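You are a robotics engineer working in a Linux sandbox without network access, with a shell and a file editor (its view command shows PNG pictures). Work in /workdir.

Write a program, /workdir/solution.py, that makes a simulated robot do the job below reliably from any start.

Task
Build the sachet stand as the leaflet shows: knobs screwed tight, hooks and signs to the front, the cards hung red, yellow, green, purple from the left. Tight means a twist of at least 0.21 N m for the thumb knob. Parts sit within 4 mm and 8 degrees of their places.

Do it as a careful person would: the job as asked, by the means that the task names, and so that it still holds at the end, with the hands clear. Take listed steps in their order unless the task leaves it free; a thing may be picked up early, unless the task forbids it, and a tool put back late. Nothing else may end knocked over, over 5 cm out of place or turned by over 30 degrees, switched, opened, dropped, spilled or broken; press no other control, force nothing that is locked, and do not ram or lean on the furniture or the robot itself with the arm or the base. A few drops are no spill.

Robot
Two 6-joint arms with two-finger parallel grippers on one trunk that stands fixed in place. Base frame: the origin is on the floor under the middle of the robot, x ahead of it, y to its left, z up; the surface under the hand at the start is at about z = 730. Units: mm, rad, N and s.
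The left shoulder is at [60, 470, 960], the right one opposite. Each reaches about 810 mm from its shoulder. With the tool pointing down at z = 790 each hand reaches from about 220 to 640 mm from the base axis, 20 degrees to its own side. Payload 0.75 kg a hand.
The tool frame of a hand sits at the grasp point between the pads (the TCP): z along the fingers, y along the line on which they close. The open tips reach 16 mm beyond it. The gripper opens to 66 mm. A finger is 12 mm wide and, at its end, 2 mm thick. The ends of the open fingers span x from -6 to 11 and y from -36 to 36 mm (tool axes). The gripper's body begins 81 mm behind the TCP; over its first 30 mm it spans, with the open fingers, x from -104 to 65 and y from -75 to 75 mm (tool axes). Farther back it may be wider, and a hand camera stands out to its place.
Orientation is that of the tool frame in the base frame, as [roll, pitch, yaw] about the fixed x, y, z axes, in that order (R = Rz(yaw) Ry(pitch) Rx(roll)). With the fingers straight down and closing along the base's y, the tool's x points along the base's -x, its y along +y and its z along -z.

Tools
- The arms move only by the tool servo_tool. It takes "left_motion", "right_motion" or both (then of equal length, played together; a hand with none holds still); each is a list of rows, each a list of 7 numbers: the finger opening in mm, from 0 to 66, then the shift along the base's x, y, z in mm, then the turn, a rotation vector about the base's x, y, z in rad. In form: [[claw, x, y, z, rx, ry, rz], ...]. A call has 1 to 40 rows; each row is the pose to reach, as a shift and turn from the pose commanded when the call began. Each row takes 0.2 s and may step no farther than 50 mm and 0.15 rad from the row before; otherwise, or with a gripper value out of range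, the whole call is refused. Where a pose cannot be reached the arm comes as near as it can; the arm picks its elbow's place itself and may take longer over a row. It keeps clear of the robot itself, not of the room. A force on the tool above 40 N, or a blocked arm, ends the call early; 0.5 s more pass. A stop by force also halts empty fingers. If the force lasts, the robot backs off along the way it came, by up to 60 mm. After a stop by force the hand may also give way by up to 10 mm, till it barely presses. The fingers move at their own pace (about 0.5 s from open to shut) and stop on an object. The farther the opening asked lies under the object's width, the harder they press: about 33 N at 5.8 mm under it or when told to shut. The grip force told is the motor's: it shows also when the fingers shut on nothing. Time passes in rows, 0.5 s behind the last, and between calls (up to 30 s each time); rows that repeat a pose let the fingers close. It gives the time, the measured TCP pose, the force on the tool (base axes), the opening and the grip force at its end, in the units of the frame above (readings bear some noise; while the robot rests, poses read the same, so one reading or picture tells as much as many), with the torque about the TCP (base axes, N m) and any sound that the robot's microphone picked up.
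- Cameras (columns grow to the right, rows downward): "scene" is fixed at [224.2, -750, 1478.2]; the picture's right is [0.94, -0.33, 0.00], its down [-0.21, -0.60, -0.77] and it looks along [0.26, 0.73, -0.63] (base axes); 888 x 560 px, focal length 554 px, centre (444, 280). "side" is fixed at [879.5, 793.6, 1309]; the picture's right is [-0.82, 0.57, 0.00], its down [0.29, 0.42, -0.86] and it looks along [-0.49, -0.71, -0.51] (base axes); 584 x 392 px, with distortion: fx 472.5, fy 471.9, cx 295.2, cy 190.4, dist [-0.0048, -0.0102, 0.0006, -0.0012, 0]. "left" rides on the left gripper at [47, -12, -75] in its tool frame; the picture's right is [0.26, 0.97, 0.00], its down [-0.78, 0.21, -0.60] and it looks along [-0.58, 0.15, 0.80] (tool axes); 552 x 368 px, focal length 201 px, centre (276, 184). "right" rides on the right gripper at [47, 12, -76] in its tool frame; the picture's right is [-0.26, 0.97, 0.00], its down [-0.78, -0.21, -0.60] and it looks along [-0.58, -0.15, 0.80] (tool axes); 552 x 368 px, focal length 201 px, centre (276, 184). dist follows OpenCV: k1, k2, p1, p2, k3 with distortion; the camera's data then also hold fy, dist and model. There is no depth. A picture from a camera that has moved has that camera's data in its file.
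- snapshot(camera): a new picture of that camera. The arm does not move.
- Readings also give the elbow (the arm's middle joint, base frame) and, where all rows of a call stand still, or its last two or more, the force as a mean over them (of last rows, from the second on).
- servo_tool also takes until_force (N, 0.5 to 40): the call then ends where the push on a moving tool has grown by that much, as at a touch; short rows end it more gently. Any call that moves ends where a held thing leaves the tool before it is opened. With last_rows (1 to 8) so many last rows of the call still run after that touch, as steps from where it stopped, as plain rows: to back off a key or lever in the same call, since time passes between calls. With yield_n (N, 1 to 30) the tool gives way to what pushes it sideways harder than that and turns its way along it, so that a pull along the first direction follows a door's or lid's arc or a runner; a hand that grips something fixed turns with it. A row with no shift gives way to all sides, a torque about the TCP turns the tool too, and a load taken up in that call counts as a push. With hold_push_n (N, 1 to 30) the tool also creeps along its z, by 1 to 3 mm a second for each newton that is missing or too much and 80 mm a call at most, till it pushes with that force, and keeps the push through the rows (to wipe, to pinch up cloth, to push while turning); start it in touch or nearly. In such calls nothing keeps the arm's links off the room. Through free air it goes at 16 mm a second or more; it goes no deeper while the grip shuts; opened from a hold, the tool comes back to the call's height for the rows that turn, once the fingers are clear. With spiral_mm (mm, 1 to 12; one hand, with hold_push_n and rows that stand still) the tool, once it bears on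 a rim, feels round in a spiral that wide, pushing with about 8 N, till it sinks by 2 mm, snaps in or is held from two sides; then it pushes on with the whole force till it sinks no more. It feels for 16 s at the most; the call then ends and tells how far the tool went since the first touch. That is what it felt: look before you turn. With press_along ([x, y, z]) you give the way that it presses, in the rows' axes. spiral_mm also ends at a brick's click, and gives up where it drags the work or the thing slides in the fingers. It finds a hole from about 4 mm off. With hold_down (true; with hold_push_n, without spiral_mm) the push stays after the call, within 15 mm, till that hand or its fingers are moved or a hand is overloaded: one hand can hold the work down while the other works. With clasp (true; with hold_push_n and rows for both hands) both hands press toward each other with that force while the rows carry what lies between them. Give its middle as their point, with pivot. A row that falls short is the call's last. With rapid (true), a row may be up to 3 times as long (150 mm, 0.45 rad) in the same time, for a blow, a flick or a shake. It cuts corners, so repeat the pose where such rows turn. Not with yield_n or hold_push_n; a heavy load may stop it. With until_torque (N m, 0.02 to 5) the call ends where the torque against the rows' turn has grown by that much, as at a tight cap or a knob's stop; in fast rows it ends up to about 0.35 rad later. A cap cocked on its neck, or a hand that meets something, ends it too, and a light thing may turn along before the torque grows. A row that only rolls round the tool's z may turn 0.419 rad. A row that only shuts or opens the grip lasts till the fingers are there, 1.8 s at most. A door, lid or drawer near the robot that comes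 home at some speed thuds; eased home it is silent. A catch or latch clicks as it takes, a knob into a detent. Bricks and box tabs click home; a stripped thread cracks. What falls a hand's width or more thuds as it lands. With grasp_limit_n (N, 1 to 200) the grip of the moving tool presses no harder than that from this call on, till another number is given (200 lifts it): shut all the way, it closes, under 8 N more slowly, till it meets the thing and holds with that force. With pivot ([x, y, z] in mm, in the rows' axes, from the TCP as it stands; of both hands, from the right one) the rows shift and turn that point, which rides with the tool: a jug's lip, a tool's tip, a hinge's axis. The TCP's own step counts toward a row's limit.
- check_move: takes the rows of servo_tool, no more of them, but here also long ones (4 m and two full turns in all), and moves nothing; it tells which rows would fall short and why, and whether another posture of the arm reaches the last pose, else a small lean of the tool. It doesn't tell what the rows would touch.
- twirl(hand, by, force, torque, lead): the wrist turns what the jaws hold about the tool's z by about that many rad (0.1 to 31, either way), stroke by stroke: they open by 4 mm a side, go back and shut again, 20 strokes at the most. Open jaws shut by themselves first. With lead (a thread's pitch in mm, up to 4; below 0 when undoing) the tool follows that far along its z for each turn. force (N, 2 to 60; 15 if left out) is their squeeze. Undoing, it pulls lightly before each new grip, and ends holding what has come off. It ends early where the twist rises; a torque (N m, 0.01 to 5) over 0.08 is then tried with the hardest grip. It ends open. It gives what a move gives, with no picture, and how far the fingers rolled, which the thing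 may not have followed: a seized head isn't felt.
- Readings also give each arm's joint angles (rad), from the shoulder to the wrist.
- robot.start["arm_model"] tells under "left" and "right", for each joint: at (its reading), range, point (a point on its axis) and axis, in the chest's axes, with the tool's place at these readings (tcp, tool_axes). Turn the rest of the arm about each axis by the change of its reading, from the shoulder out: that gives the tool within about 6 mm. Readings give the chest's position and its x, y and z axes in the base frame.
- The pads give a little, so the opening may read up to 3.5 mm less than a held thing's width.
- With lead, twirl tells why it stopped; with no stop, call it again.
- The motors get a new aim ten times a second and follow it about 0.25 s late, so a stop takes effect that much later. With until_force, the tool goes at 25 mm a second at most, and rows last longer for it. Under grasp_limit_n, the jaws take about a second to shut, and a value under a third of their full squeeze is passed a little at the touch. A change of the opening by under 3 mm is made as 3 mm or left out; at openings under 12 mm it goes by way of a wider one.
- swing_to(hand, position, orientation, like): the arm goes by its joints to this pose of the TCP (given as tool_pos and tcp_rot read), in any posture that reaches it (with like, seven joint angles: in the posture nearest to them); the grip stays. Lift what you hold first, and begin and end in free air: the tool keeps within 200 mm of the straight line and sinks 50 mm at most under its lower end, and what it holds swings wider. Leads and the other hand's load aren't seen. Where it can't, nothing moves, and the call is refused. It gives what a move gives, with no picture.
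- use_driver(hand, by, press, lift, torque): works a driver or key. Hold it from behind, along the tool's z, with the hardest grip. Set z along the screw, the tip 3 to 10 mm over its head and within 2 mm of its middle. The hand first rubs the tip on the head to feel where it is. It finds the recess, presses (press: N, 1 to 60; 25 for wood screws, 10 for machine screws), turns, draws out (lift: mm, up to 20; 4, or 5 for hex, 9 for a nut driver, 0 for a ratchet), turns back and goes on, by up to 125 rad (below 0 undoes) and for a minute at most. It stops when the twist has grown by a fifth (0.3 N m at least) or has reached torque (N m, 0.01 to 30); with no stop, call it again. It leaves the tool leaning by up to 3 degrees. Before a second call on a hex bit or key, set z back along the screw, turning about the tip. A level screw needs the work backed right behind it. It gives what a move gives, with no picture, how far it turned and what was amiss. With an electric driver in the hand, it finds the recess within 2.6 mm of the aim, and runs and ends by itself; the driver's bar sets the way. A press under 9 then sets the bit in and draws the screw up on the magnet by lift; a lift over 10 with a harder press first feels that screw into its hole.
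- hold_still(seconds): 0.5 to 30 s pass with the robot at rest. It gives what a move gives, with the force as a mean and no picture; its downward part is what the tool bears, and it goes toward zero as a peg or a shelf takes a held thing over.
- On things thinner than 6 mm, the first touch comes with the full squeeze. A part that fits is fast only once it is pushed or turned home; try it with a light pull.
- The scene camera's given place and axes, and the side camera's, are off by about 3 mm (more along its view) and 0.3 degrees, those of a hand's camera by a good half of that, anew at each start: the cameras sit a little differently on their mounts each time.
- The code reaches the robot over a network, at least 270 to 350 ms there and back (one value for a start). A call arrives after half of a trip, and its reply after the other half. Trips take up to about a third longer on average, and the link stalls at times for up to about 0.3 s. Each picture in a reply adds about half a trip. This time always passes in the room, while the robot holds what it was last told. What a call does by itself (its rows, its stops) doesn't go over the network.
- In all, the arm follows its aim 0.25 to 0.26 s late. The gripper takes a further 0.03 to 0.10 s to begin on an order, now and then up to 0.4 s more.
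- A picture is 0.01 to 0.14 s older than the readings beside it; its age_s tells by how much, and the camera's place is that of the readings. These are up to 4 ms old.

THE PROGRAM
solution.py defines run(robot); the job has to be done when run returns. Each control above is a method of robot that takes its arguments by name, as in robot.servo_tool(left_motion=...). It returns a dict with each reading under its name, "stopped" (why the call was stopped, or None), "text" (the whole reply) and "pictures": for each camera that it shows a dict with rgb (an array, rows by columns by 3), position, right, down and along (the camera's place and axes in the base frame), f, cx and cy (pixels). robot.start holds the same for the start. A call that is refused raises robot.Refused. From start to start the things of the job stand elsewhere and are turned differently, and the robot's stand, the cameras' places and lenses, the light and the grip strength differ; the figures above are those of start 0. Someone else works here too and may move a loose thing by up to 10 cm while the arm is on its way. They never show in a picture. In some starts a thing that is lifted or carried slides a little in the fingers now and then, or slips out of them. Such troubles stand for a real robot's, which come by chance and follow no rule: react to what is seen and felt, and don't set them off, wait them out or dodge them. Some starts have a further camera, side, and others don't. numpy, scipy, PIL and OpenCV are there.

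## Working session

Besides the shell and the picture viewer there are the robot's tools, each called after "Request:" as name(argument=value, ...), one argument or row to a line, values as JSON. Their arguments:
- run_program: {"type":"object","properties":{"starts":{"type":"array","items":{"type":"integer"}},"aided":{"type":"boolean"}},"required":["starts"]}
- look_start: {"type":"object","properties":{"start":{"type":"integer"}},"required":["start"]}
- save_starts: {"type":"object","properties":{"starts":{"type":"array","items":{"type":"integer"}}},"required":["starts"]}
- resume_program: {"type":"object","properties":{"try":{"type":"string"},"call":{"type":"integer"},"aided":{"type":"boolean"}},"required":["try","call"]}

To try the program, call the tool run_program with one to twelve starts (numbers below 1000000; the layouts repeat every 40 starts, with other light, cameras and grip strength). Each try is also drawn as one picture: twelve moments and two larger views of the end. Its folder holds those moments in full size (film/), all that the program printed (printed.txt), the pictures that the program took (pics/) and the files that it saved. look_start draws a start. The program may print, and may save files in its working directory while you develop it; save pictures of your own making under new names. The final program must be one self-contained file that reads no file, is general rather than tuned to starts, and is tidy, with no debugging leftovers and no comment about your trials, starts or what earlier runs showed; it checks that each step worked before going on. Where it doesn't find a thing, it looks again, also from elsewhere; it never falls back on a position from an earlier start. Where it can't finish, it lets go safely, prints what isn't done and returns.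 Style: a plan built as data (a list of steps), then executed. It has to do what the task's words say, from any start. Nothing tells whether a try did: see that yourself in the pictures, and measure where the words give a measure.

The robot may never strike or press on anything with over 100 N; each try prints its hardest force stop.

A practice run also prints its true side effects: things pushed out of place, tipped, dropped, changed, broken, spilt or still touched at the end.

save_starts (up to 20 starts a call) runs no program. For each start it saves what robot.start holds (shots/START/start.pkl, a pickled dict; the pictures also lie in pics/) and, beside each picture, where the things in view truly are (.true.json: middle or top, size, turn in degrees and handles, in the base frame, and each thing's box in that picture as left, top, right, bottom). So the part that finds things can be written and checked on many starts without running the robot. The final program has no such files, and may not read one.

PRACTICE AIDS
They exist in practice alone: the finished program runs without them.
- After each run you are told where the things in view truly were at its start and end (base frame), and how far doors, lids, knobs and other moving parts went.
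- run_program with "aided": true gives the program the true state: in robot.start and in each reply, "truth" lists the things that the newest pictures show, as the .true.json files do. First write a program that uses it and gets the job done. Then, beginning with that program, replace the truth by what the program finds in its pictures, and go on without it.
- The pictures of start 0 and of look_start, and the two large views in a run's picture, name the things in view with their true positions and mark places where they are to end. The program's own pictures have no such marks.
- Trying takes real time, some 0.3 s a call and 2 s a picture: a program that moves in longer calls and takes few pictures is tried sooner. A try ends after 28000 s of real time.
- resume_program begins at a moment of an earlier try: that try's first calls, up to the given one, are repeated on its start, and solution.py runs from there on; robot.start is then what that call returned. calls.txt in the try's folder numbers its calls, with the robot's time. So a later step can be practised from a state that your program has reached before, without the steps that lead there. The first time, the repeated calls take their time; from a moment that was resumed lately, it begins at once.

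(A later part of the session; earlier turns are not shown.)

Request:
resume_program(
  try="050_start92",
  call=648,
  aided=true,
)

```text
start 92: the program ran to its end; ended at 3402 s after 983 calls; force stops 4, the hardest at 40 N; side effects: sachet hook is still touched; picture: runs/051_start92/film.png
truly, at the start (base frame, mm): sachet stand foot middle [444.0, -26.0, 755.0], turned 28.0 degrees; sachet price plate middle [334.0, -375.0, 764.0], turned -84.0 degrees; cross bar middle [452.0, 419.0, 745.0], turned 98.0 degrees; square post middle [554.0, 337.0, 851.0], turned -87.0 degrees; square post middle [558.0, 267.0, 851.0], turned -87.0 degrees; display hook middle [369.0, 322.0, 754.0], turned -87.0 degrees; display hook middle [372.0, 274.0, 754.0], turned -87.0 degrees; display hook middle [374.0, 226.0, 754.0], turned -87.0 degrees; display hook middle [377.0, 178.0, 754.0], turned -87.0 degrees; spice header middle [423.0, -367.0, 769.0], turned -84.0 degrees; chilli sachet card middle [545.0, -323.0, 813.0], turned -84.0 degrees; turmeric sachet card middle [557.0, -450.0, 813.0], turned -84.0 degrees; mint sachet card middle [538.0, -259.0, 813.0], turned -84.0 degrees; masala sachet card middle [551.0, -386.0, 813.0], turned -84.0 degrees; thumb knob middle [567.0, 203.0, 746.0], turned -87.0 degrees; thumb knob middle [497.0, 199.0, 746.0], turned -87.0 degrees
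truly, at the end (base frame, mm): sachet stand foot middle [331.0, -47.0, 755.0], turned -92.0 degrees; sachet price plate middle [285.0, -46.0, 764.0], turned -92.0 degrees; cross bar middle [358.0, -48.0, 945.0], turned 88.0 degrees; square post middle [356.0, -182.0, 851.0], turned 178.0 degrees; square post middle [365.0, 85.0, 851.0], turned -92.0 degrees; display hook middle [369.0, 315.0, 754.0], turned -87.0 degrees; display hook middle [320.0, -17.0, 980.0], turned -91.0 degrees; display hook middle [374.0, 219.0, 754.0], turned -86.0 degrees; display hook middle [377.0, 171.0, 754.0], turned -85.0 degrees; spice header middle [423.0, -367.0, 769.0], turned -84.0 degrees; chilli sachet card middle [545.0, -323.0, 813.0], turned -84.0 degrees; turmeric sachet card middle [557.0, -450.0, 813.0], turned -84.0 degrees; mint sachet card middle [538.0, -259.0, 813.0], turned -84.0 degrees; masala sachet card middle [551.0, -386.0, 813.0], turned -84.0 degrees; thumb knob middle [363.0, 85.0, 960.0], turned 137.0 degrees; thumb knob middle [354.0, -182.0, 960.0], turned 142.0 degrees
capped at 12 put a hook into hole 4
```

```bash
cd /workdir; ./H 51 92 648 1000 "  look \|decide\|XX" 150 | head -100
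```

```text
[651 1314] lifted (352.6 -20.7 1000.9 | -178.0 -40.1 -2.5) gap 14.2 sq 21 F [-3. 10. -6.]
[654 1315] == 12 put a hook into hole 4 rss 221
[661 1340] held hook 2 in tool -11.4 0.1 -21.1 | ev 0.6 y-165 t83 d[ 2.9 4.2 -0.2] y-163 t81 | ref d[ 4.7 6.8 -0.3] y88 t0
[666 1349] verify hook 2 0.1 moved 1.5 -2.6 4.8 est [445. 352. 780.] y-165 t95 d[ 2.4 6.1 -4.4] y-163 t90
[666 1349] seated hook 2 -0.8 -4.7 2.8 est [445. 352. 780.] y-165 t95 d[ 2.4 6.1 -4.3] y-163 t90
[666 1349] way hook 2 32.5 [('left', 13, 60, 'bar', -31), ('right', 1, 15, 'bar', 93)]
[669 1362] SHIFTED hook 2 0.0 0.0 0.0
[669 1362] verify hook 2 0.0 moved -1.6 1.9 1.9 est [443. 354. 782.] y-164 t96 d[ 4.5 4.4 -6.2] y-163 t90
[675 1373] took hook 2 (445.4 340.8 760.2 | 179.3 -35.6 106.6) gap 13.9 sq 21 F [ 8. -6. 0.]
[677 1377] lifted (442.9 340.0 794.8 | 179.5 -35.6 106.5) gap 13.9 sq 21 F [-0. 0. -2.]
[680 1396] witness far 162 tilt 75 toward 120 vs own 109 closing 36
[682 1396] held hook 2 in tool 20.3 0.0 -7.9 | ev 1.9 y-92 t2 d[ 7.3 5. -1.5] y-92 t3 | ref d[ 5.8 5. -0.3] y88 t0
[687 1403] held hook 2 in tool 20.9 -0.2 -6.5 | ev 1.9 y-91 t2 d[ 7.4 5. -0.2] y-92 t2 | ref d[ 6.1 4. -0.3] y88 t0
[692 1410] held hook 2 in tool 21.1 -0.1 -6.0 | ev 0.8 y-91 t3 d[ 7.5 4.5 -0.1] y-92 t2 | ref d[ 6.3 4.1 -0.3] y88 t0
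[695 1416] hover [-0.9 -1.2 3.7 | -1.9 1.9 0.3] sd 1.0 1.2 1.2 Fz -2
[697 1428] feel_in [0.4 0.8 -0.5 | -0.9 1.7 0.2] sd 1.2 1.5 1.7 Fz 12
[698 1432] push_home [0.9 1.5 -0.8 | 1.0 0.2 -0.3] sd 1.4 1.7 2.0 Fz 22
[699 1434] lifted (332.7 -21.2 988.5 | 179.1 54.2 177.0) gap 13.9 sq 20 F [-1. 9. -3.]
[701 1434] held hook 2 in tool 21.1 0.1 -4.7 | ev 2.2 y-92 t3 d[7. 4.6 0.7] y-93 t0 | ref d[ 5.9 4.1 -0.4] y88 t0
[706 1441] SHIFTED hook 2 0.0 0.0 0.0
[706 1441] held hook 2 in tool 18.9 0.3 -5.0 | ev 2.7 y-92 t7 d[ 6.2 5.1 -1.3] y-92 t5 | ref d[ 5.8 4.4 -0.4] y88 t0
[711 1448] held hook 2 in tool 19.6 0.3 -5.9 | ev 1.6 y-92 t3 d[ 6.9 5.3 -1.9] y-92 t2 | ref d[ 5.9 4.3 -0.4] y88 t0
[713 1453] hover [0.2 -0.9 5.8 | -1.5 2.1 0.1] sd 0.5 0.6 0.8 Fz -0
[715 1465] feel_in [0.7 0.0 -0.6 | -0.8 2.1 -0.0] sd 0.9 1.2 1.4 Fz 11
[716 1468] push_home [0.9 1.0 -1.0 | 1.0 -0.1 -0.5] sd 1.1 1.6 1.9 Fz 19
[717 1470] lifted (331.6 -22.2 985.2 | 178.4 56.4 176.5) gap 13.9 sq 21 F [ 0. -8. -4.]
[719 1470] held hook 2 in tool 19.0 0.3 -5.9 | ev 2.8 y-92 t1 d[ 7.2 4.8 -2.3] y-93 t3 | ref d[ 5.6 3.4 -0.5] y88 t0
[724 1478] held hook 2 in tool 19.5 0.3 -5.7 | ev 2.0 y-91 t2 d[ 7.8 4.2 -2.2] y-92 t3 | ref d[ 5.6 3.7 -0.5] y88 t0
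[727 1481] SHIFTED hook 2 0.0 0.0 0.0
[727 1481] held hook 2 in tool 20.8 -0.0 -5.1 | ev 2.1 y-91 t4 d[ 8.2 4.3 -0.6] y-92 t3 | ref d[ 5.7 3.6 -0.5] y88 t0
[730 1487] hover [-1.3 -2.4 1.1 | -1.1 2.3 0.1] sd 1.2 1.1 1.5 Fz -2
[732 1499] feel_in [-3.2 -1.0 -0.3 | -0.4 2.5 0.1] sd 1.4 1.4 1.9 Fz 10
[733 1501] lifted (332.5 -19.6 988.2 | 174.9 51.5 174.4) gap 13.9 sq 21 F [ 3. -15. -0.]
[735 1501] held hook 2 in tool 18.2 -0.0 -5.0 | ev 2.2 y-91 t5 d[ 7.3 4.4 -3.8] y-92 t2 | ref d[ 6.3 1.9 -0.5] y88 t0
[739 1506] held hook 2 in tool 18.8 0.0 -5.2 | ev 1.8 y-92 t3 d[ 6.9 3.9 -3.3] y-93 t2 | ref d[ 6.3 1.9 -0.5] y88 t0
[739 1506] hover [0.5 0.2 5.3 | -2.4 1.9 -0.5] sd 0.3 0.2 0.1 Fz 0
[741 1520] feel_in [-3.4 1.5 -0.4 | -2.2 2.5 -0.3] sd 1.1 1.2 1.5 Fz 3
[742 1521] lifted (333.8 -17.3 987.3 | 174.6 52.3 174.2) gap 13.9 sq 21 F [ 1. -6. -1.]
[744 1521] held hook 2 in tool 19.5 0.0 -4.3 | ev 2.2 y-92 t3 d[ 7.6 4.2 -2.1] y-92 t3 | ref d[ 6. 2.1 -0.5] y88 t0
[749 1528] held hook 2 in tool 19.3 -0.1 -4.8 | ev 2.1 y-91 t4 d[ 7.3 4.3 -2.8] y-92 t2 | ref d[ 6.1 2.1 -0.5] y88 t0
[753 1533] held hook 2 in tool 19.2 -0.0 -5.0 | ev 2.1 y-91 t3 d[ 7.8 4.5 -2.5] y-92 t2 | ref d[ 6.1 2.1 -0.5] y88 t0
[753 1533] hover [-1.4 -0.9 6.7 | -2.1 2.3 0.1] sd 0.3 0.2 0.1 Fz -0
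[755 1546] feel_in [-1.6 -0.5 -0.5 | -1.3 3.1 -0.2] sd 0.9 1.2 1.3 Fz 9
[756 1548] lifted (331.3 -19.8 986.3 | 174.4 52.3 174.0) gap 13.9 sq 21 F [-0. 4. -3.]
[758 1548] held hook 2 in tool 19.1 -0.1 -5.1 | ev 2.4 y-92 t4 d[ 7.3 4.2 -3.6] y-92 t4 | ref d[ 5.7 1.9 -0.5] y88 t0
[762 1554] held hook 2 in tool 19.2 -0.3 -5.3 | ev 1.7 y-91 t3 d[ 8.3 4.2 -3.1] y-92 t3 | ref d[ 5.7 1.8 -0.6] y88 t0
[767 1560] held hook 2 in tool 19.3 -0.3 -5.4 | ev 2.3 y-91 t3 d[ 8.3 4.4 -3.2] y-92 t3 | ref d[ 5.7 1.9 -0.6] y88 t0
[770 1567] hover [1.2 -2.5 5.6 | -1.5 2.7 0.6] sd 0.4 0.5 0.5 Fz -4
[772 1579] feel_in [-1.8 -2.9 -1.3 | -1.6 2.7 1.0] sd 1.1 1.2 1.5 Fz 3
[773 1582] push_home [0.9 0.2 -2.6 | 0.9 0.0 -0.1] sd 1.3 1.6 1.9 Fz 21
[774 1584] lifted (331.4 -18.7 984.7 | -179.5 54.1 179.1) gap 13.9 sq 21 F [ 0. 8. -5.]
[774 1584] !! put a hook into hole 4: the hook 2 does not go in
[777 1589] lifted (330.2 -19.0 1005.4 | 179.7 53.8 178.4) gap 13.9 sq 21 F [-1. 8. -6.]
[785 1609] witness far 160 tilt 76 toward 120 vs own 108 closing 35
[787 1609] held hook 2 in tool 21.7 -0.1 -3.5 | ev 0.5 y-91 t2 d[ 7.6 3.3 -2. ] y-91 t10 | ref d[ 6. 3.5 -0.6] y88 t1
[792 1617] SHIFTED hook 2 0.0 0.0 0.0
[792 1617] held hook 2 in tool 20.5 -0.3 -4.3 | ev 2.1 y-90 t3 d[ 7.4 3.7 -4.1] y-91 t8 | ref d[ 6. 3.2 -0.6] y88 t1
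[797 1624] SHIFTED hook 2 0.0 0.0 0.0
[797 1624] held hook 2 in tool 22.2 -0.7 -2.9 | ev -0.4 y-90 t3 d[ 8. 4.7 -1.7] y-91 t4 | ref d[ 6.1 3.1 -0.6] y88 t1
[800 1630] hover [-0.6 0.8 3.8 | -1.0 2.4 0.6] sd 0.5 0.8 0.9 Fz -1
[802 1642] feel_in [-2.7 1.0 -2.5 | -1.3 2.3 0.8] sd 1.2 1.3 1.6 Fz 3
[803 1645] push_home [0.2 3.0 -2.6 | 1.0 0.1 -0.1] sd 1.4 1.6 1.9 Fz 22
[804 1647] lifted (337.1 -18.5 990.5 | -177.2 47.1 -179.9) gap 14.2 sq 21 F [ 0. -1. -2.]
[806 1647] held hook 2 in tool 24.0 -0.5 -3.9 | ev 2.0 y-91 t5 d[ 9.2 3.2 -0.3] y-92 t6 | ref d[ 6.9 2.3 -0.6] y88 t0
[811 1655] held hook 2 in tool 23.5 -0.3 -3.5 | ev 1.9 y-91 t3 d[ 9.1 3.5 -0.6] y-91 t0 | ref d[ 7. 2.2 -0.6] y88 t0
[811 1655] hover [-1.8 -3.1 3.9 | -1.6 2.0 0.4] sd 0.3 0.2 0.2 Fz -2
[813 1668] feel_in [-3.3 -3.3 -2.0 | -1.5 2.2 0.2] sd 1.1 1.1 1.3 Fz 5
[814 1672] push_home [0.5 -0.5 -3.5 | 0.5 0.2 -0.4] sd 1.3 1.5 1.7 Fz 19
[815 1674] lifted (334.0 -19.7 989.3 | -177.8 42.1 179.2) gap 14.2 sq 20 F [-2. 10. -6.]
[817 1674] SHIFTED hook 2 0.0 0.0 0.0
[817 1674] held hook 2 in tool 20.7 -1.2 -1.3 | ev 1.6 y-90 t4 d[ 7.4 4.3 -5.7] y-92 t12 | ref d[ 5.8 2.3 -0.6] y88 t1
[822 1682] SHIFTED hook 2 0.0 0.0 0.0
[822 1682] held hook 2 in tool 21.9 -1.3 -0.5 | ev 0.7 y-91 t2 d[ 7.6 4.8 -3.9] y-93 t7 | ref d[ 5.4 2.5 -0.6] y88 t1
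[826 1687] held hook 2 in tool 22.0 -1.3 -0.5 | ev 2.1 y-91 t2 d[ 7.4 5.5 -4. ] y-93 t4 | ref d[ 5.3 2.6 -0.6] y88 t1
[826 1687] hover [1.9 -0.0 5.4 | -1.4 1.7 0.2] sd 0.3 0.3 0.3 Fz -4
[828 1700] feel_in [2.3 1.1 -0.3 | -0.7 1.7 -0.1] sd 0.9 1.1 1.2 Fz 8
[829 1702] lifted (338.8 -22.9 991.0 | -180.0 34.4 176.4) gap 13.9 sq 21 F [-3. 9. -5.]
[831 1702] held hook 2 in tool 24.5 -1.2 -1.9 | ev 1.8 y-91 t2 d[ 9.5 2.6 -2.1] y-93 t5 | ref d[ 6.6 1.2 -0.6] y88 t0
[836 1709] held hook 2 in tool 25.0 -1.1 -2.0 | ev 2.5 y-91 t2 d[ 9. 2.9 -2.2] y-93 t3 | ref d[ 6.7 1.2 -0.6] y88 t0
[838 1709] held hook 2 in tool 25.0 -1.0 -1.7 | ev 2.5 y-91 t2 d[ 8.9 2.8 -1.9] y-93 t3 | ref d[ 6.7 1.2 -0.6] y88 t0
[838 1709] hover [-2.5 0.2 6.0 | -0.3 2.1 0.2] sd 0.3 0.2 0.2 Fz 0
[840 1724] feel_in [-1.1 2.0 -1.5 | 0.4 2.0 0.0] sd 1.0 1.1 1.1 Fz 17
[841 1727] push_home [0.2 0.7 -4.4 | 0.2 0.1 -0.4] sd 1.2 1.4 1.6 Fz 18
[842 1731] push_home [0.0 -2.6 -11.9 | 0.1 0.5 -0.4] sd 1.4 1.6 1.7 Fz 17
[845 1732] SHIFTED foot 0.0 0.0 0.0
[845 1732] SHIFTED hook 2 3.7 -0.1 6.1
[845 1732] held hook 2 in tool 25.0 0.1 18.4 | ev 5.2 y-92 t42 d[3.8 1.3 4.7] y-94 t44 | ref d[ 5.5 1. -0.6] y88 t1
[845 1732] home False -0.6 6.3 10.4 tilt 41.7
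[846 1736] lifted (335.0 -16.6 975.9 | -179.2 32.2 177.6) gap 13.9 sq 20 F [ 2. -10. 0.]
[848 1736] held hook 2 in tool 28.5 0.1 17.7 | ev 4.3 y-92 t40 d[7.4 1.5 5.9] y-94 t43 | ref d[ 5. 0.3 -0.6] y88 t0
[848 1736] !! put a hook into hole 4: the hook 2 has turned in the fingers
[851 1743] lifted (333.7 -16.1 1002.4 | -179.5 32.0 177.3) gap 13.9 sq 21 F [-0. -0. -2.]
[860 1762] SHIFTED hook 2 0.0 0.0 0.0
[860 1762] held hook 2 in tool 24.0 0.0 15.3 | ev 4.4 y-148 t27 d[2.9 3.4 1.8] y-148 t25 | ref d[ 5.5 3.9 -0.7] y88 t0
[865 1771] verify hook 2 2.6 moved -4.0 2.1 -2.6 est [458. 396. 737.] y-152 t28 d[2.4 3.7 2.1] y-152 t27
[865 1771] seated hook 2 2.7 -5.7 2.5 est [456. 399. 741.] y-152 t25 d[ 4.4 1.5 -2.3] y-152 t27
[865 1771] way hook 2 21.9 [('left', 1, 15, 'bar', -93), ('right', 3, 42, 'bar', 93)]
[868 1782] verify hook 2 1.8 moved 0.8 -0.6 -0.6 est [456. 398. 740.] y-151 t25 d[ 3.6 2.3 -1.3] y-152 t27
[872 1790] took hook 2 (465.9 381.4 765.8 | -177.3 -41.4 -62.6) gap 14.2 sq 21 F [-0. 1. 0.]
[874 1794] lifted (467.7 382.0 801.5 | -176.4 -41.5 -63.3) gap 14.2 sq 21 F [ 5. -0. -4.]
```

```bash
cd /workdir; ./H 51 92 874 990 | cut -c1-220 | head -150
```

```text
[874 1794] lifted (467.7 382.0 801.5 | -176.4 -41.5 -63.3) gap 14.2 sq 21 F [ 5. -0. -4.]
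[879 1823] witness far 232 tilt 75 toward 60 vs own 86 closing 147
[881 1823] held hook 2 in tool -30.0 0.0 8.9 | ev 4.9 y-92 t2 d[ 4.8 6.9 -3.9] y-91 t4 | ref d[ 5. 6.8 -0.7] y88 t0
[885 1828] held hook 2 in tool -30.0 0.2 10.2 | ev 4.7 y-92 t2 d[ 4.4 6.9 -2.9] y-91 t2 | ref d[ 5.1 6.8 -0.7] y88 t0
[890 1835] held hook 2 in tool -30.2 0.2 10.4 | ev 5.0 y-92 t3 d[ 5.3 7.1 -3.5] y-91 t2 | ref d[ 5.5 6.7 -0.6] y88 t0
[893 1841] hover [0.6 -0.7 3.8 | -0.8 1.7 0.2] sd 0.8 1.0 1.2 Fz 2
[895 1853] feel_in [1.9 -1.3 0.9 | -0.1 1.4 0.2] sd 1.2 1.4 1.5 Fz 14
[896 1855] lifted (347.1 36.2 995.2 | -178.0 -10.4 -1.9) gap 13.9 sq 21 F [ 0. 0. -2.]
[898 1855] held hook 2 in tool -30.3 0.3 11.1 | ev 3.9 y-92 t2 d[ 7. 6.3 -2.4] y-91 t2 | ref d[ 6.9 5.9 -0.7] y88 t0
[903 1862] held hook 2 in tool -30.4 0.3 10.9 | ev 5.3 y-92 t3 d[ 6.6 6.6 -3.1] y-92 t2 | ref d[ 7.1 6. -0.6] y88 t0
[908 1869] held hook 2 in tool -30.5 0.3 10.7 | ev 4.9 y-92 t3 d[ 6.9 6. -2.8] y-91 t2 | ref d[ 7.2 6. -0.6] y88 t0
[911 1875] hover [0.9 -0.7 5.1 | -1.7 1.6 -0.0] sd 0.9 0.8 0.9 Fz -4
[913 1887] feel_in [1.7 0.3 0.7 | -0.9 1.3 -0.2] sd 1.2 1.3 1.4 Fz 18
[914 1889] lifted (345.6 35.9 998.6 | -178.1 -10.4 -2.1) gap 13.9 sq 21 F [-1. 2. -1.]
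[916 1889] held hook 2 in tool -30.5 0.3 10.5 | ev 4.6 y-92 t2 d[ 7.4 6.5 -2.9] y-92 t1 | ref d[ 7.4 5.8 -0.6] y88 t0
[921 1896] held hook 2 in tool -30.4 0.3 10.4 | ev 4.8 y-92 t3 d[ 7.7 6.1 -2.3] y-91 t2 | ref d[ 7.3 5.8 -0.6] y88 t0
[926 1903] held hook 2 in tool -30.3 0.3 10.4 | ev 4.8 y-91 t3 d[ 7.1 6.2 -2.5] y-91 t3 | ref d[ 7.2 5.9 -0.5] y88 t0
[929 1910] hover [-0.2 -0.7 3.7 | -1.0 2.1 0.2] sd 1.1 0.9 1.0 Fz 0
[931 1921] feel_in [1.2 0.4 1.3 | 0.1 1.8 0.2] sd 1.5 1.3 1.4 Fz 14
[932 1923] lifted (345.2 36.8 997.0 | -177.8 -11.4 -1.4) gap 13.9 sq 21 F [-3. 6. -4.]
[934 1923] held hook 2 in tool -30.4 0.4 10.7 | ev 4.1 y-91 t2 d[ 6.6 6. -2.6] y-91 t2 | ref d[ 6.9 5.3 -0.5] y88 t0
[939 1930] held hook 2 in tool -30.8 0.4 11.1 | ev 5.2 y-92 t3 d[ 7.4 6.4 -2.2] y-91 t2 | ref d[ 8. 5.9 -0.5] y88 t0
[939 1930] hover [0.9 0.8 4.3 | -1.8 2.1 0.5] sd 0.3 0.3 0.5 Fz 3
[941 1944] feel_in [1.7 0.6 -0.3 | -0.9 2.1 0.5] sd 1.1 1.2 1.1 Fz 16
[942 1946] lifted (344.9 34.9 998.6 | -177.9 -10.8 -1.9) gap 13.9 sq 20 F [-2. 6. -2.]
[944 1946] SHIFTED hook 2 0.0 0.0 0.0
[944 1946] held hook 2 in tool -29.4 0.3 10.6 | ev 4.5 y-92 t3 d[ 7.2 5.7 -2.5] y-91 t1 | ref d[ 9.3 5.6 -0.5] y88 t1
[949 1953] held hook 2 in tool -29.6 0.3 11.1 | ev 4.0 y-92 t3 d[ 6.8 5.7 -2.8] y-91 t3 | ref d[ 8.7 5.1 -0.5] y88 t1
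[954 1959] held hook 2 in tool -30.6 0.4 11.5 | ev 4.9 y-92 t4 d[ 7.9 5.4 -2.1] y-91 t3 | ref d[ 8.7 5.1 -0.5] y88 t1
[956 1964] hover [-1.8 -1.0 4.5 | -1.4 3.5 0.3] sd 0.8 0.7 0.6 Fz -0
[958 1976] feel_in [-0.6 1.0 -0.2 | -0.2 3.4 0.3] sd 1.3 1.2 1.3 Fz 24
[959 1978] lifted (343.7 38.3 995.1 | -176.7 -9.9 -2.0) gap 13.9 sq 21 F [-8. 17. -8.]
[961 1978] held hook 2 in tool -30.9 0.4 11.5 | ev 4.4 y-92 t4 d[ 8.1 5.2 -1. ] y-91 t2 | ref d[ 8.2 5.1 -0.5] y88 t0
[966 1985] held hook 2 in tool -30.8 0.3 11.2 | ev 5.0 y-92 t3 d[ 7.7 5.8 -1.4] y-91 t2 | ref d[ 8. 5.3 -0.5] y88 t0
[971 1992] held hook 2 in tool -30.8 0.3 11.2 | ev 5.0 y-92 t3 d[ 8.2 5.9 -2.2] y-91 t2 | ref d[ 8. 5.4 -0.5] y88 t0
[974 1998] hover [2.9 -3.4 3.7 | -1.9 2.3 -0.1] sd 1.2 1.1 1.0 Fz -1
[976 2010] feel_in [2.3 -1.5 -0.2 | -0.4 2.6 -0.4] sd 1.5 1.5 1.4 Fz 17
[977 2012] lifted (342.4 36.3 992.7 | -177.8 -11.2 -2.4) gap 13.9 sq 21 F [-4. 9. -8.]
[977 2012] !! put a hook into hole 4: the hook 2 does not go in
[980 2017] lifted (341.4 34.0 1016.1 | -178.1 -11.3 -2.3) gap 13.9 sq 21 F [ 1. -1. -1.]
[989 2044] witness far 231 tilt 75 toward 60 vs own 88 closing 148
```

```bash
cd /workdir; grep -a -n -i "bar" runs/050_start92/log.txt | cut -c1-200 | head -60; tail -30 runs/051_start92/calls.txt | cut -c1-200
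```

```text
36:[29 76]   decide bar True 12 [ 4.9  2.5 -0.   1.4  0.3  0.6] [ 3.4 -2.4 -0.  -1.1 -1. ]
113:[132 275]   look scene z3.6 RT:86/181 LT:96/168 foot:58/158 plate:100/13 header:100/32 red:98/51 yellow:98/52 green:98/51 purple:99/50 p1:95/66 p2:93/66 h1:83/26 h2:88/26 h3:88/26 h4:90/25 k1:83/1
114:[133 275]   look side z1.6 RT:92/43 LT:93/172 foot:41/141 p1:88/82 p2:80/80 h1:92/28 h2:90/30 h3:89/28 h4:87/26 k1:63/23 k2:75/18 bar:60/227 (0.2s)
170:[188 392]   look left z2.6 p1:97/194 LT:96/60 p2:92/219 bar:83/170 (0.2s)
172:[190 395]   look left z0.9 p1:77/136 LT:96/62 p2:84/184 bar:76/152 (0.1s)
235:[250 523]   look left z1.7 p2:99/108 LT:96/262 h3:85/57 h4:84/55 k1:89/46 k2:91/18 bar:72/40 (0.1s)
237:[252 526]   look left z2.6 p2:92/140 LT:95/228 h3:82/62 h4:73/58 k1:100/28 k2:92/19 bar:88/17 (0.2s)
274:[290 597] == 7 lay the cross bar on the posts rss 444
275:[291 597]   way bar 4.1 [('left', 11, 34, 'foot', 0)]
276:[294 610]   look left z2.5 bar:61/454 LT:98/353 h1:58/87 (0.1s)
277:[294 610]   verify bar 2.7 moved 0.0 -0.0 0.1 est [448. 414. 745.] y-82 t3 truth d[3.6 5.  0.1] y98 t3
278:[296 614]   look left z2.4 bar:57/478 LT:85/380 h1:63/102 (0.2s)
279:[301 623] took bar (448.0 418.8 752.6 | -178.7 -37.4 -82.7) gap 33.6 sq 21 F [ 3.  0. -0.]
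284:[305 625]   look left z0.7 bar:50/463 (0.1s)
285:[305 625]   look scene z0.6 bar:70/90 (0.2s)
286:[305 625]   look side z0.5 bar:58/84 (0.1s)
287:[305 625]   held bar in tool -0.8 0.0 8.9 | ev 0.0 y-82 t3 truth d[ 3.1  4.9 -0.2] y98 t3 | ref  d[4.2 7.3 0. ] y-92 t0
291:[309 634]   look left z0.9 bar:48/462 (0.1s)
292:[309 634]   look scene z0.9 bar:67/115 (0.1s)
293:[309 634]   look side z1.2 bar:74/39 (0.0s)
294:[309 634]   held bar in tool -0.6 -0.1 8.7 | ev -3.5 y-93 t3 truth d[5.6 8.  0.6] y88 t3 | ref  d[ 4.4  7.3 -0. ] y-92 t0
296:[313 642]   look left z0.6 bar:49/465 (0.1s)
297:[313 642]   held bar in tool -0.6 -0.1 8.7 | ev -1.7 y-92 t3 truth d[5.2 8.2 0.8] y88 t3 | ref  d[ 4.4  7.3 -0. ] y-92 t0
299:[317 648]   look left z2.8 bar:45/459 (0.2s)
300:[317 648]   held bar in tool -0.5 -0.1 8.6 | ev -3.9 y-92 t3 truth d[ 5.5  8.2 -4.8] y89 t2 | ref  d[ 4.4  7.3 -0. ] y-92 t0
305:[323 661]   look left z1.6 bar:39/459 (0.2s)
306:[323 661]   look scene z1.4 bar:64/117 (0.1s)
307:[323 661]   held bar in tool -0.4 -0.1 8.9 | ev -3.5 y-92 t6 truth d[ 5.1  8.3 -2.8] y89 t5 | ref  d[ 4.3  7.2 -0. ] y-92 t0
311:[327 665]   look left z1.3 bar:32/462 (0.1s)
312:[327 665]   look scene z0.6 bar:68/116 (0.0s)
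313:[327 665]   look side z3.4 bar:64/33 (0.0s)
314:[327 665]   held bar in tool -0.8 -0.1 10.3 | ev -2.2 y-93 t2 truth d[ 5.5  8.7 -1.3] y88 t3 | ref  d[ 4.3  7.4 -0. ] y-92 t0
316:[330 671]   look left z1.6 bar:44/464 (0.1s)
317:[330 671]   held bar in tool -0.7 -0.1 10.4 | ev -2.1 y-92 t3 truth d[ 5.1  9.5 -0.9] y89 t4 | ref  d[ 4.3  7.4 -0. ] y-92 t0
322:[333 678]   look left z1.3 bar:43/466 (0.1s)
323:[333 678]   look scene z2.2 bar:64/113 (0.1s)
324:[333 678]   held bar in tool -0.9 -0.1 9.5 | ev -3.6 y-92 t1 truth d[ 4.5  8.5 -2.8] y88 t0 | ref  d[ 4.3  7.4 -0. ] y-92 t0
329:[337 690]   look left z1.3 bar:45/465 (0.1s)
330:[337 690]   held bar in tool -0.9 -0.1 9.4 | ev -2.3 y-92 t1 truth d[ 5.2  8.2 -1.1] y88 t0 | ref  d[ 4.3  7.4 -0. ] y-92 t0
332:[341 696]   look left z0.9 bar:60/452 (0.2s)
333:[341 696]   verify bar 2.4 moved -1.3 -0.9 0.3 est [355. -56. 945.] y-92 t0 truth d[ 5.   8.7 -0.3] y88 t0
334:[341 696]   look left z0.5 bar:60/452 (0.1s)
335:[341 696] seated bar 0.5 -0.8 0.0 est [355. -55. 945.] y-92 t0 truth d[ 4.9  8.2 -0. ] y88 t0
337:[342 696]   way knob 1 13.4 [('left', 28, 0, 'bar', -108), ('right', 2, 32, 'post 1', 0)]
338:[342 696]   way knob 2 13.7 [('left', 43, 18, 'bar', -62), ('right', 15, 18, 'post 1', 0)]
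344:[356 727]   look left z1.9 foot:91/88 plate:100/24 h2:100/17 k2:96/29 bar:63/167 (0.1s)
345:[356 727]   look scene z2.8 foot:95/129 plate:88/17 p1:100/35 p2:91/45 h2:91/26 h3:95/25 h4:96/25 k2:86/17 bar:54/242 (0.3s)
346:[356 727]   look side z1.2 foot:93/75 p2:93/60 h2:93/30 h3:88/27 h4:95/25 k2:71/18 bar:65/64 (0.1s)
351:[361 738]   look left z1.6 foot:77/100 plate:100/25 p2:69/14 h3:89/33 h4:100/7 bar:68/183 (0.2s)
357:[364 751]   look right z1.8 k1:95/75 foot:93/146 plate:95/20 p2:48/14 h2:95/37 h3:95/40 h4:100/18 k2:100/42 bar:65/376 (0.1s)
359:[366 754]   look right z1.3 k1:95/82 foot:94/150 plate:95/23 p2:53/16 h2:97/34 h3:98/44 h4:100/21 k2:93/44 bar:64/375 (0.2s)
363:[375 783]   look left z1.8 p1:82/29 RT:81/161 foot:85/9 header:92/26 green:46/62 bar:53/403 (0.2s)
364:[375 783]   look right z1.9 RT:93/185 foot:92/27 header:96/109 green:74/18 bar:46/236 (0.1s)
368:[379 789]   look left z1.5 p1:85/20 RT:85/163 foot:87/12 header:92/25 green:47/65 bar:53/397 (0.1s)
369:[379 789]   look right z1.1 RT:93/183 foot:98/27 header:97/109 green:77/18 bar:46/241 (0.2s)
376:[384 801]   look left z1.8 p1:81/16 RT:83/165 foot:96/11 header:88/25 green:59/65 bar:51/390 (0.1s)
377:[384 801]   look right z2.0 RT:92/180 foot:100/24 header:92/114 green:79/15 bar:49/242 (0.1s)
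382:[388 807]   look right z1.6 RT:93/197 foot:71/119 plate:60/5 header:93/65 green:76/19 bar:58/337 (0.3s)
383:[388 807]   look left z1.0 RT:86/167 foot:88/9 header:92/25 green:59/65 p1:88/17 bar:53/399 (0.1s)
391:[392 820]   look right z1.4 k1:87/81 RT:98/156 foot:81/245 p1:87/8 bar:62/456 (0.2s)
1602 3325.6 s snapshot
1603 3326.1 s snapshot
1604 3333.8 s servo_tool
1605 3342.8 s servo_tool
1606 3344.6 s servo_tool
1607 3344.9 s snapshot
1608 3347.6 s servo_tool
1609 3348.2 s snapshot
1610 3350.2 s servo_tool
1611 3352.0 s servo_tool
1612 3354.3 s servo_tool
1613 3356.0 s servo_tool
1614 3357.9 s servo_tool
1615 3359.5 s servo_tool
1616 3360.9 s servo_tool
1617 3363.0 s servo_tool
1618 3364.9 s servo_tool
1619 3371.3 s servo_tool
1620 3371.6 s snapshot
1621 3378.9 s servo_tool
1622 3379.3 s snapshot
1623 3379.9 s snapshot
1624 3382.8 s servo_tool
1625 3384.4 s servo_tool
1626 3386.3 s servo_tool
1627 3386.6 s snapshot
1628 3387.2 s snapshot
1629 3394.2 s servo_tool
1630 3399.6 s servo_tool
1631 3401.5 s servo_tool
```

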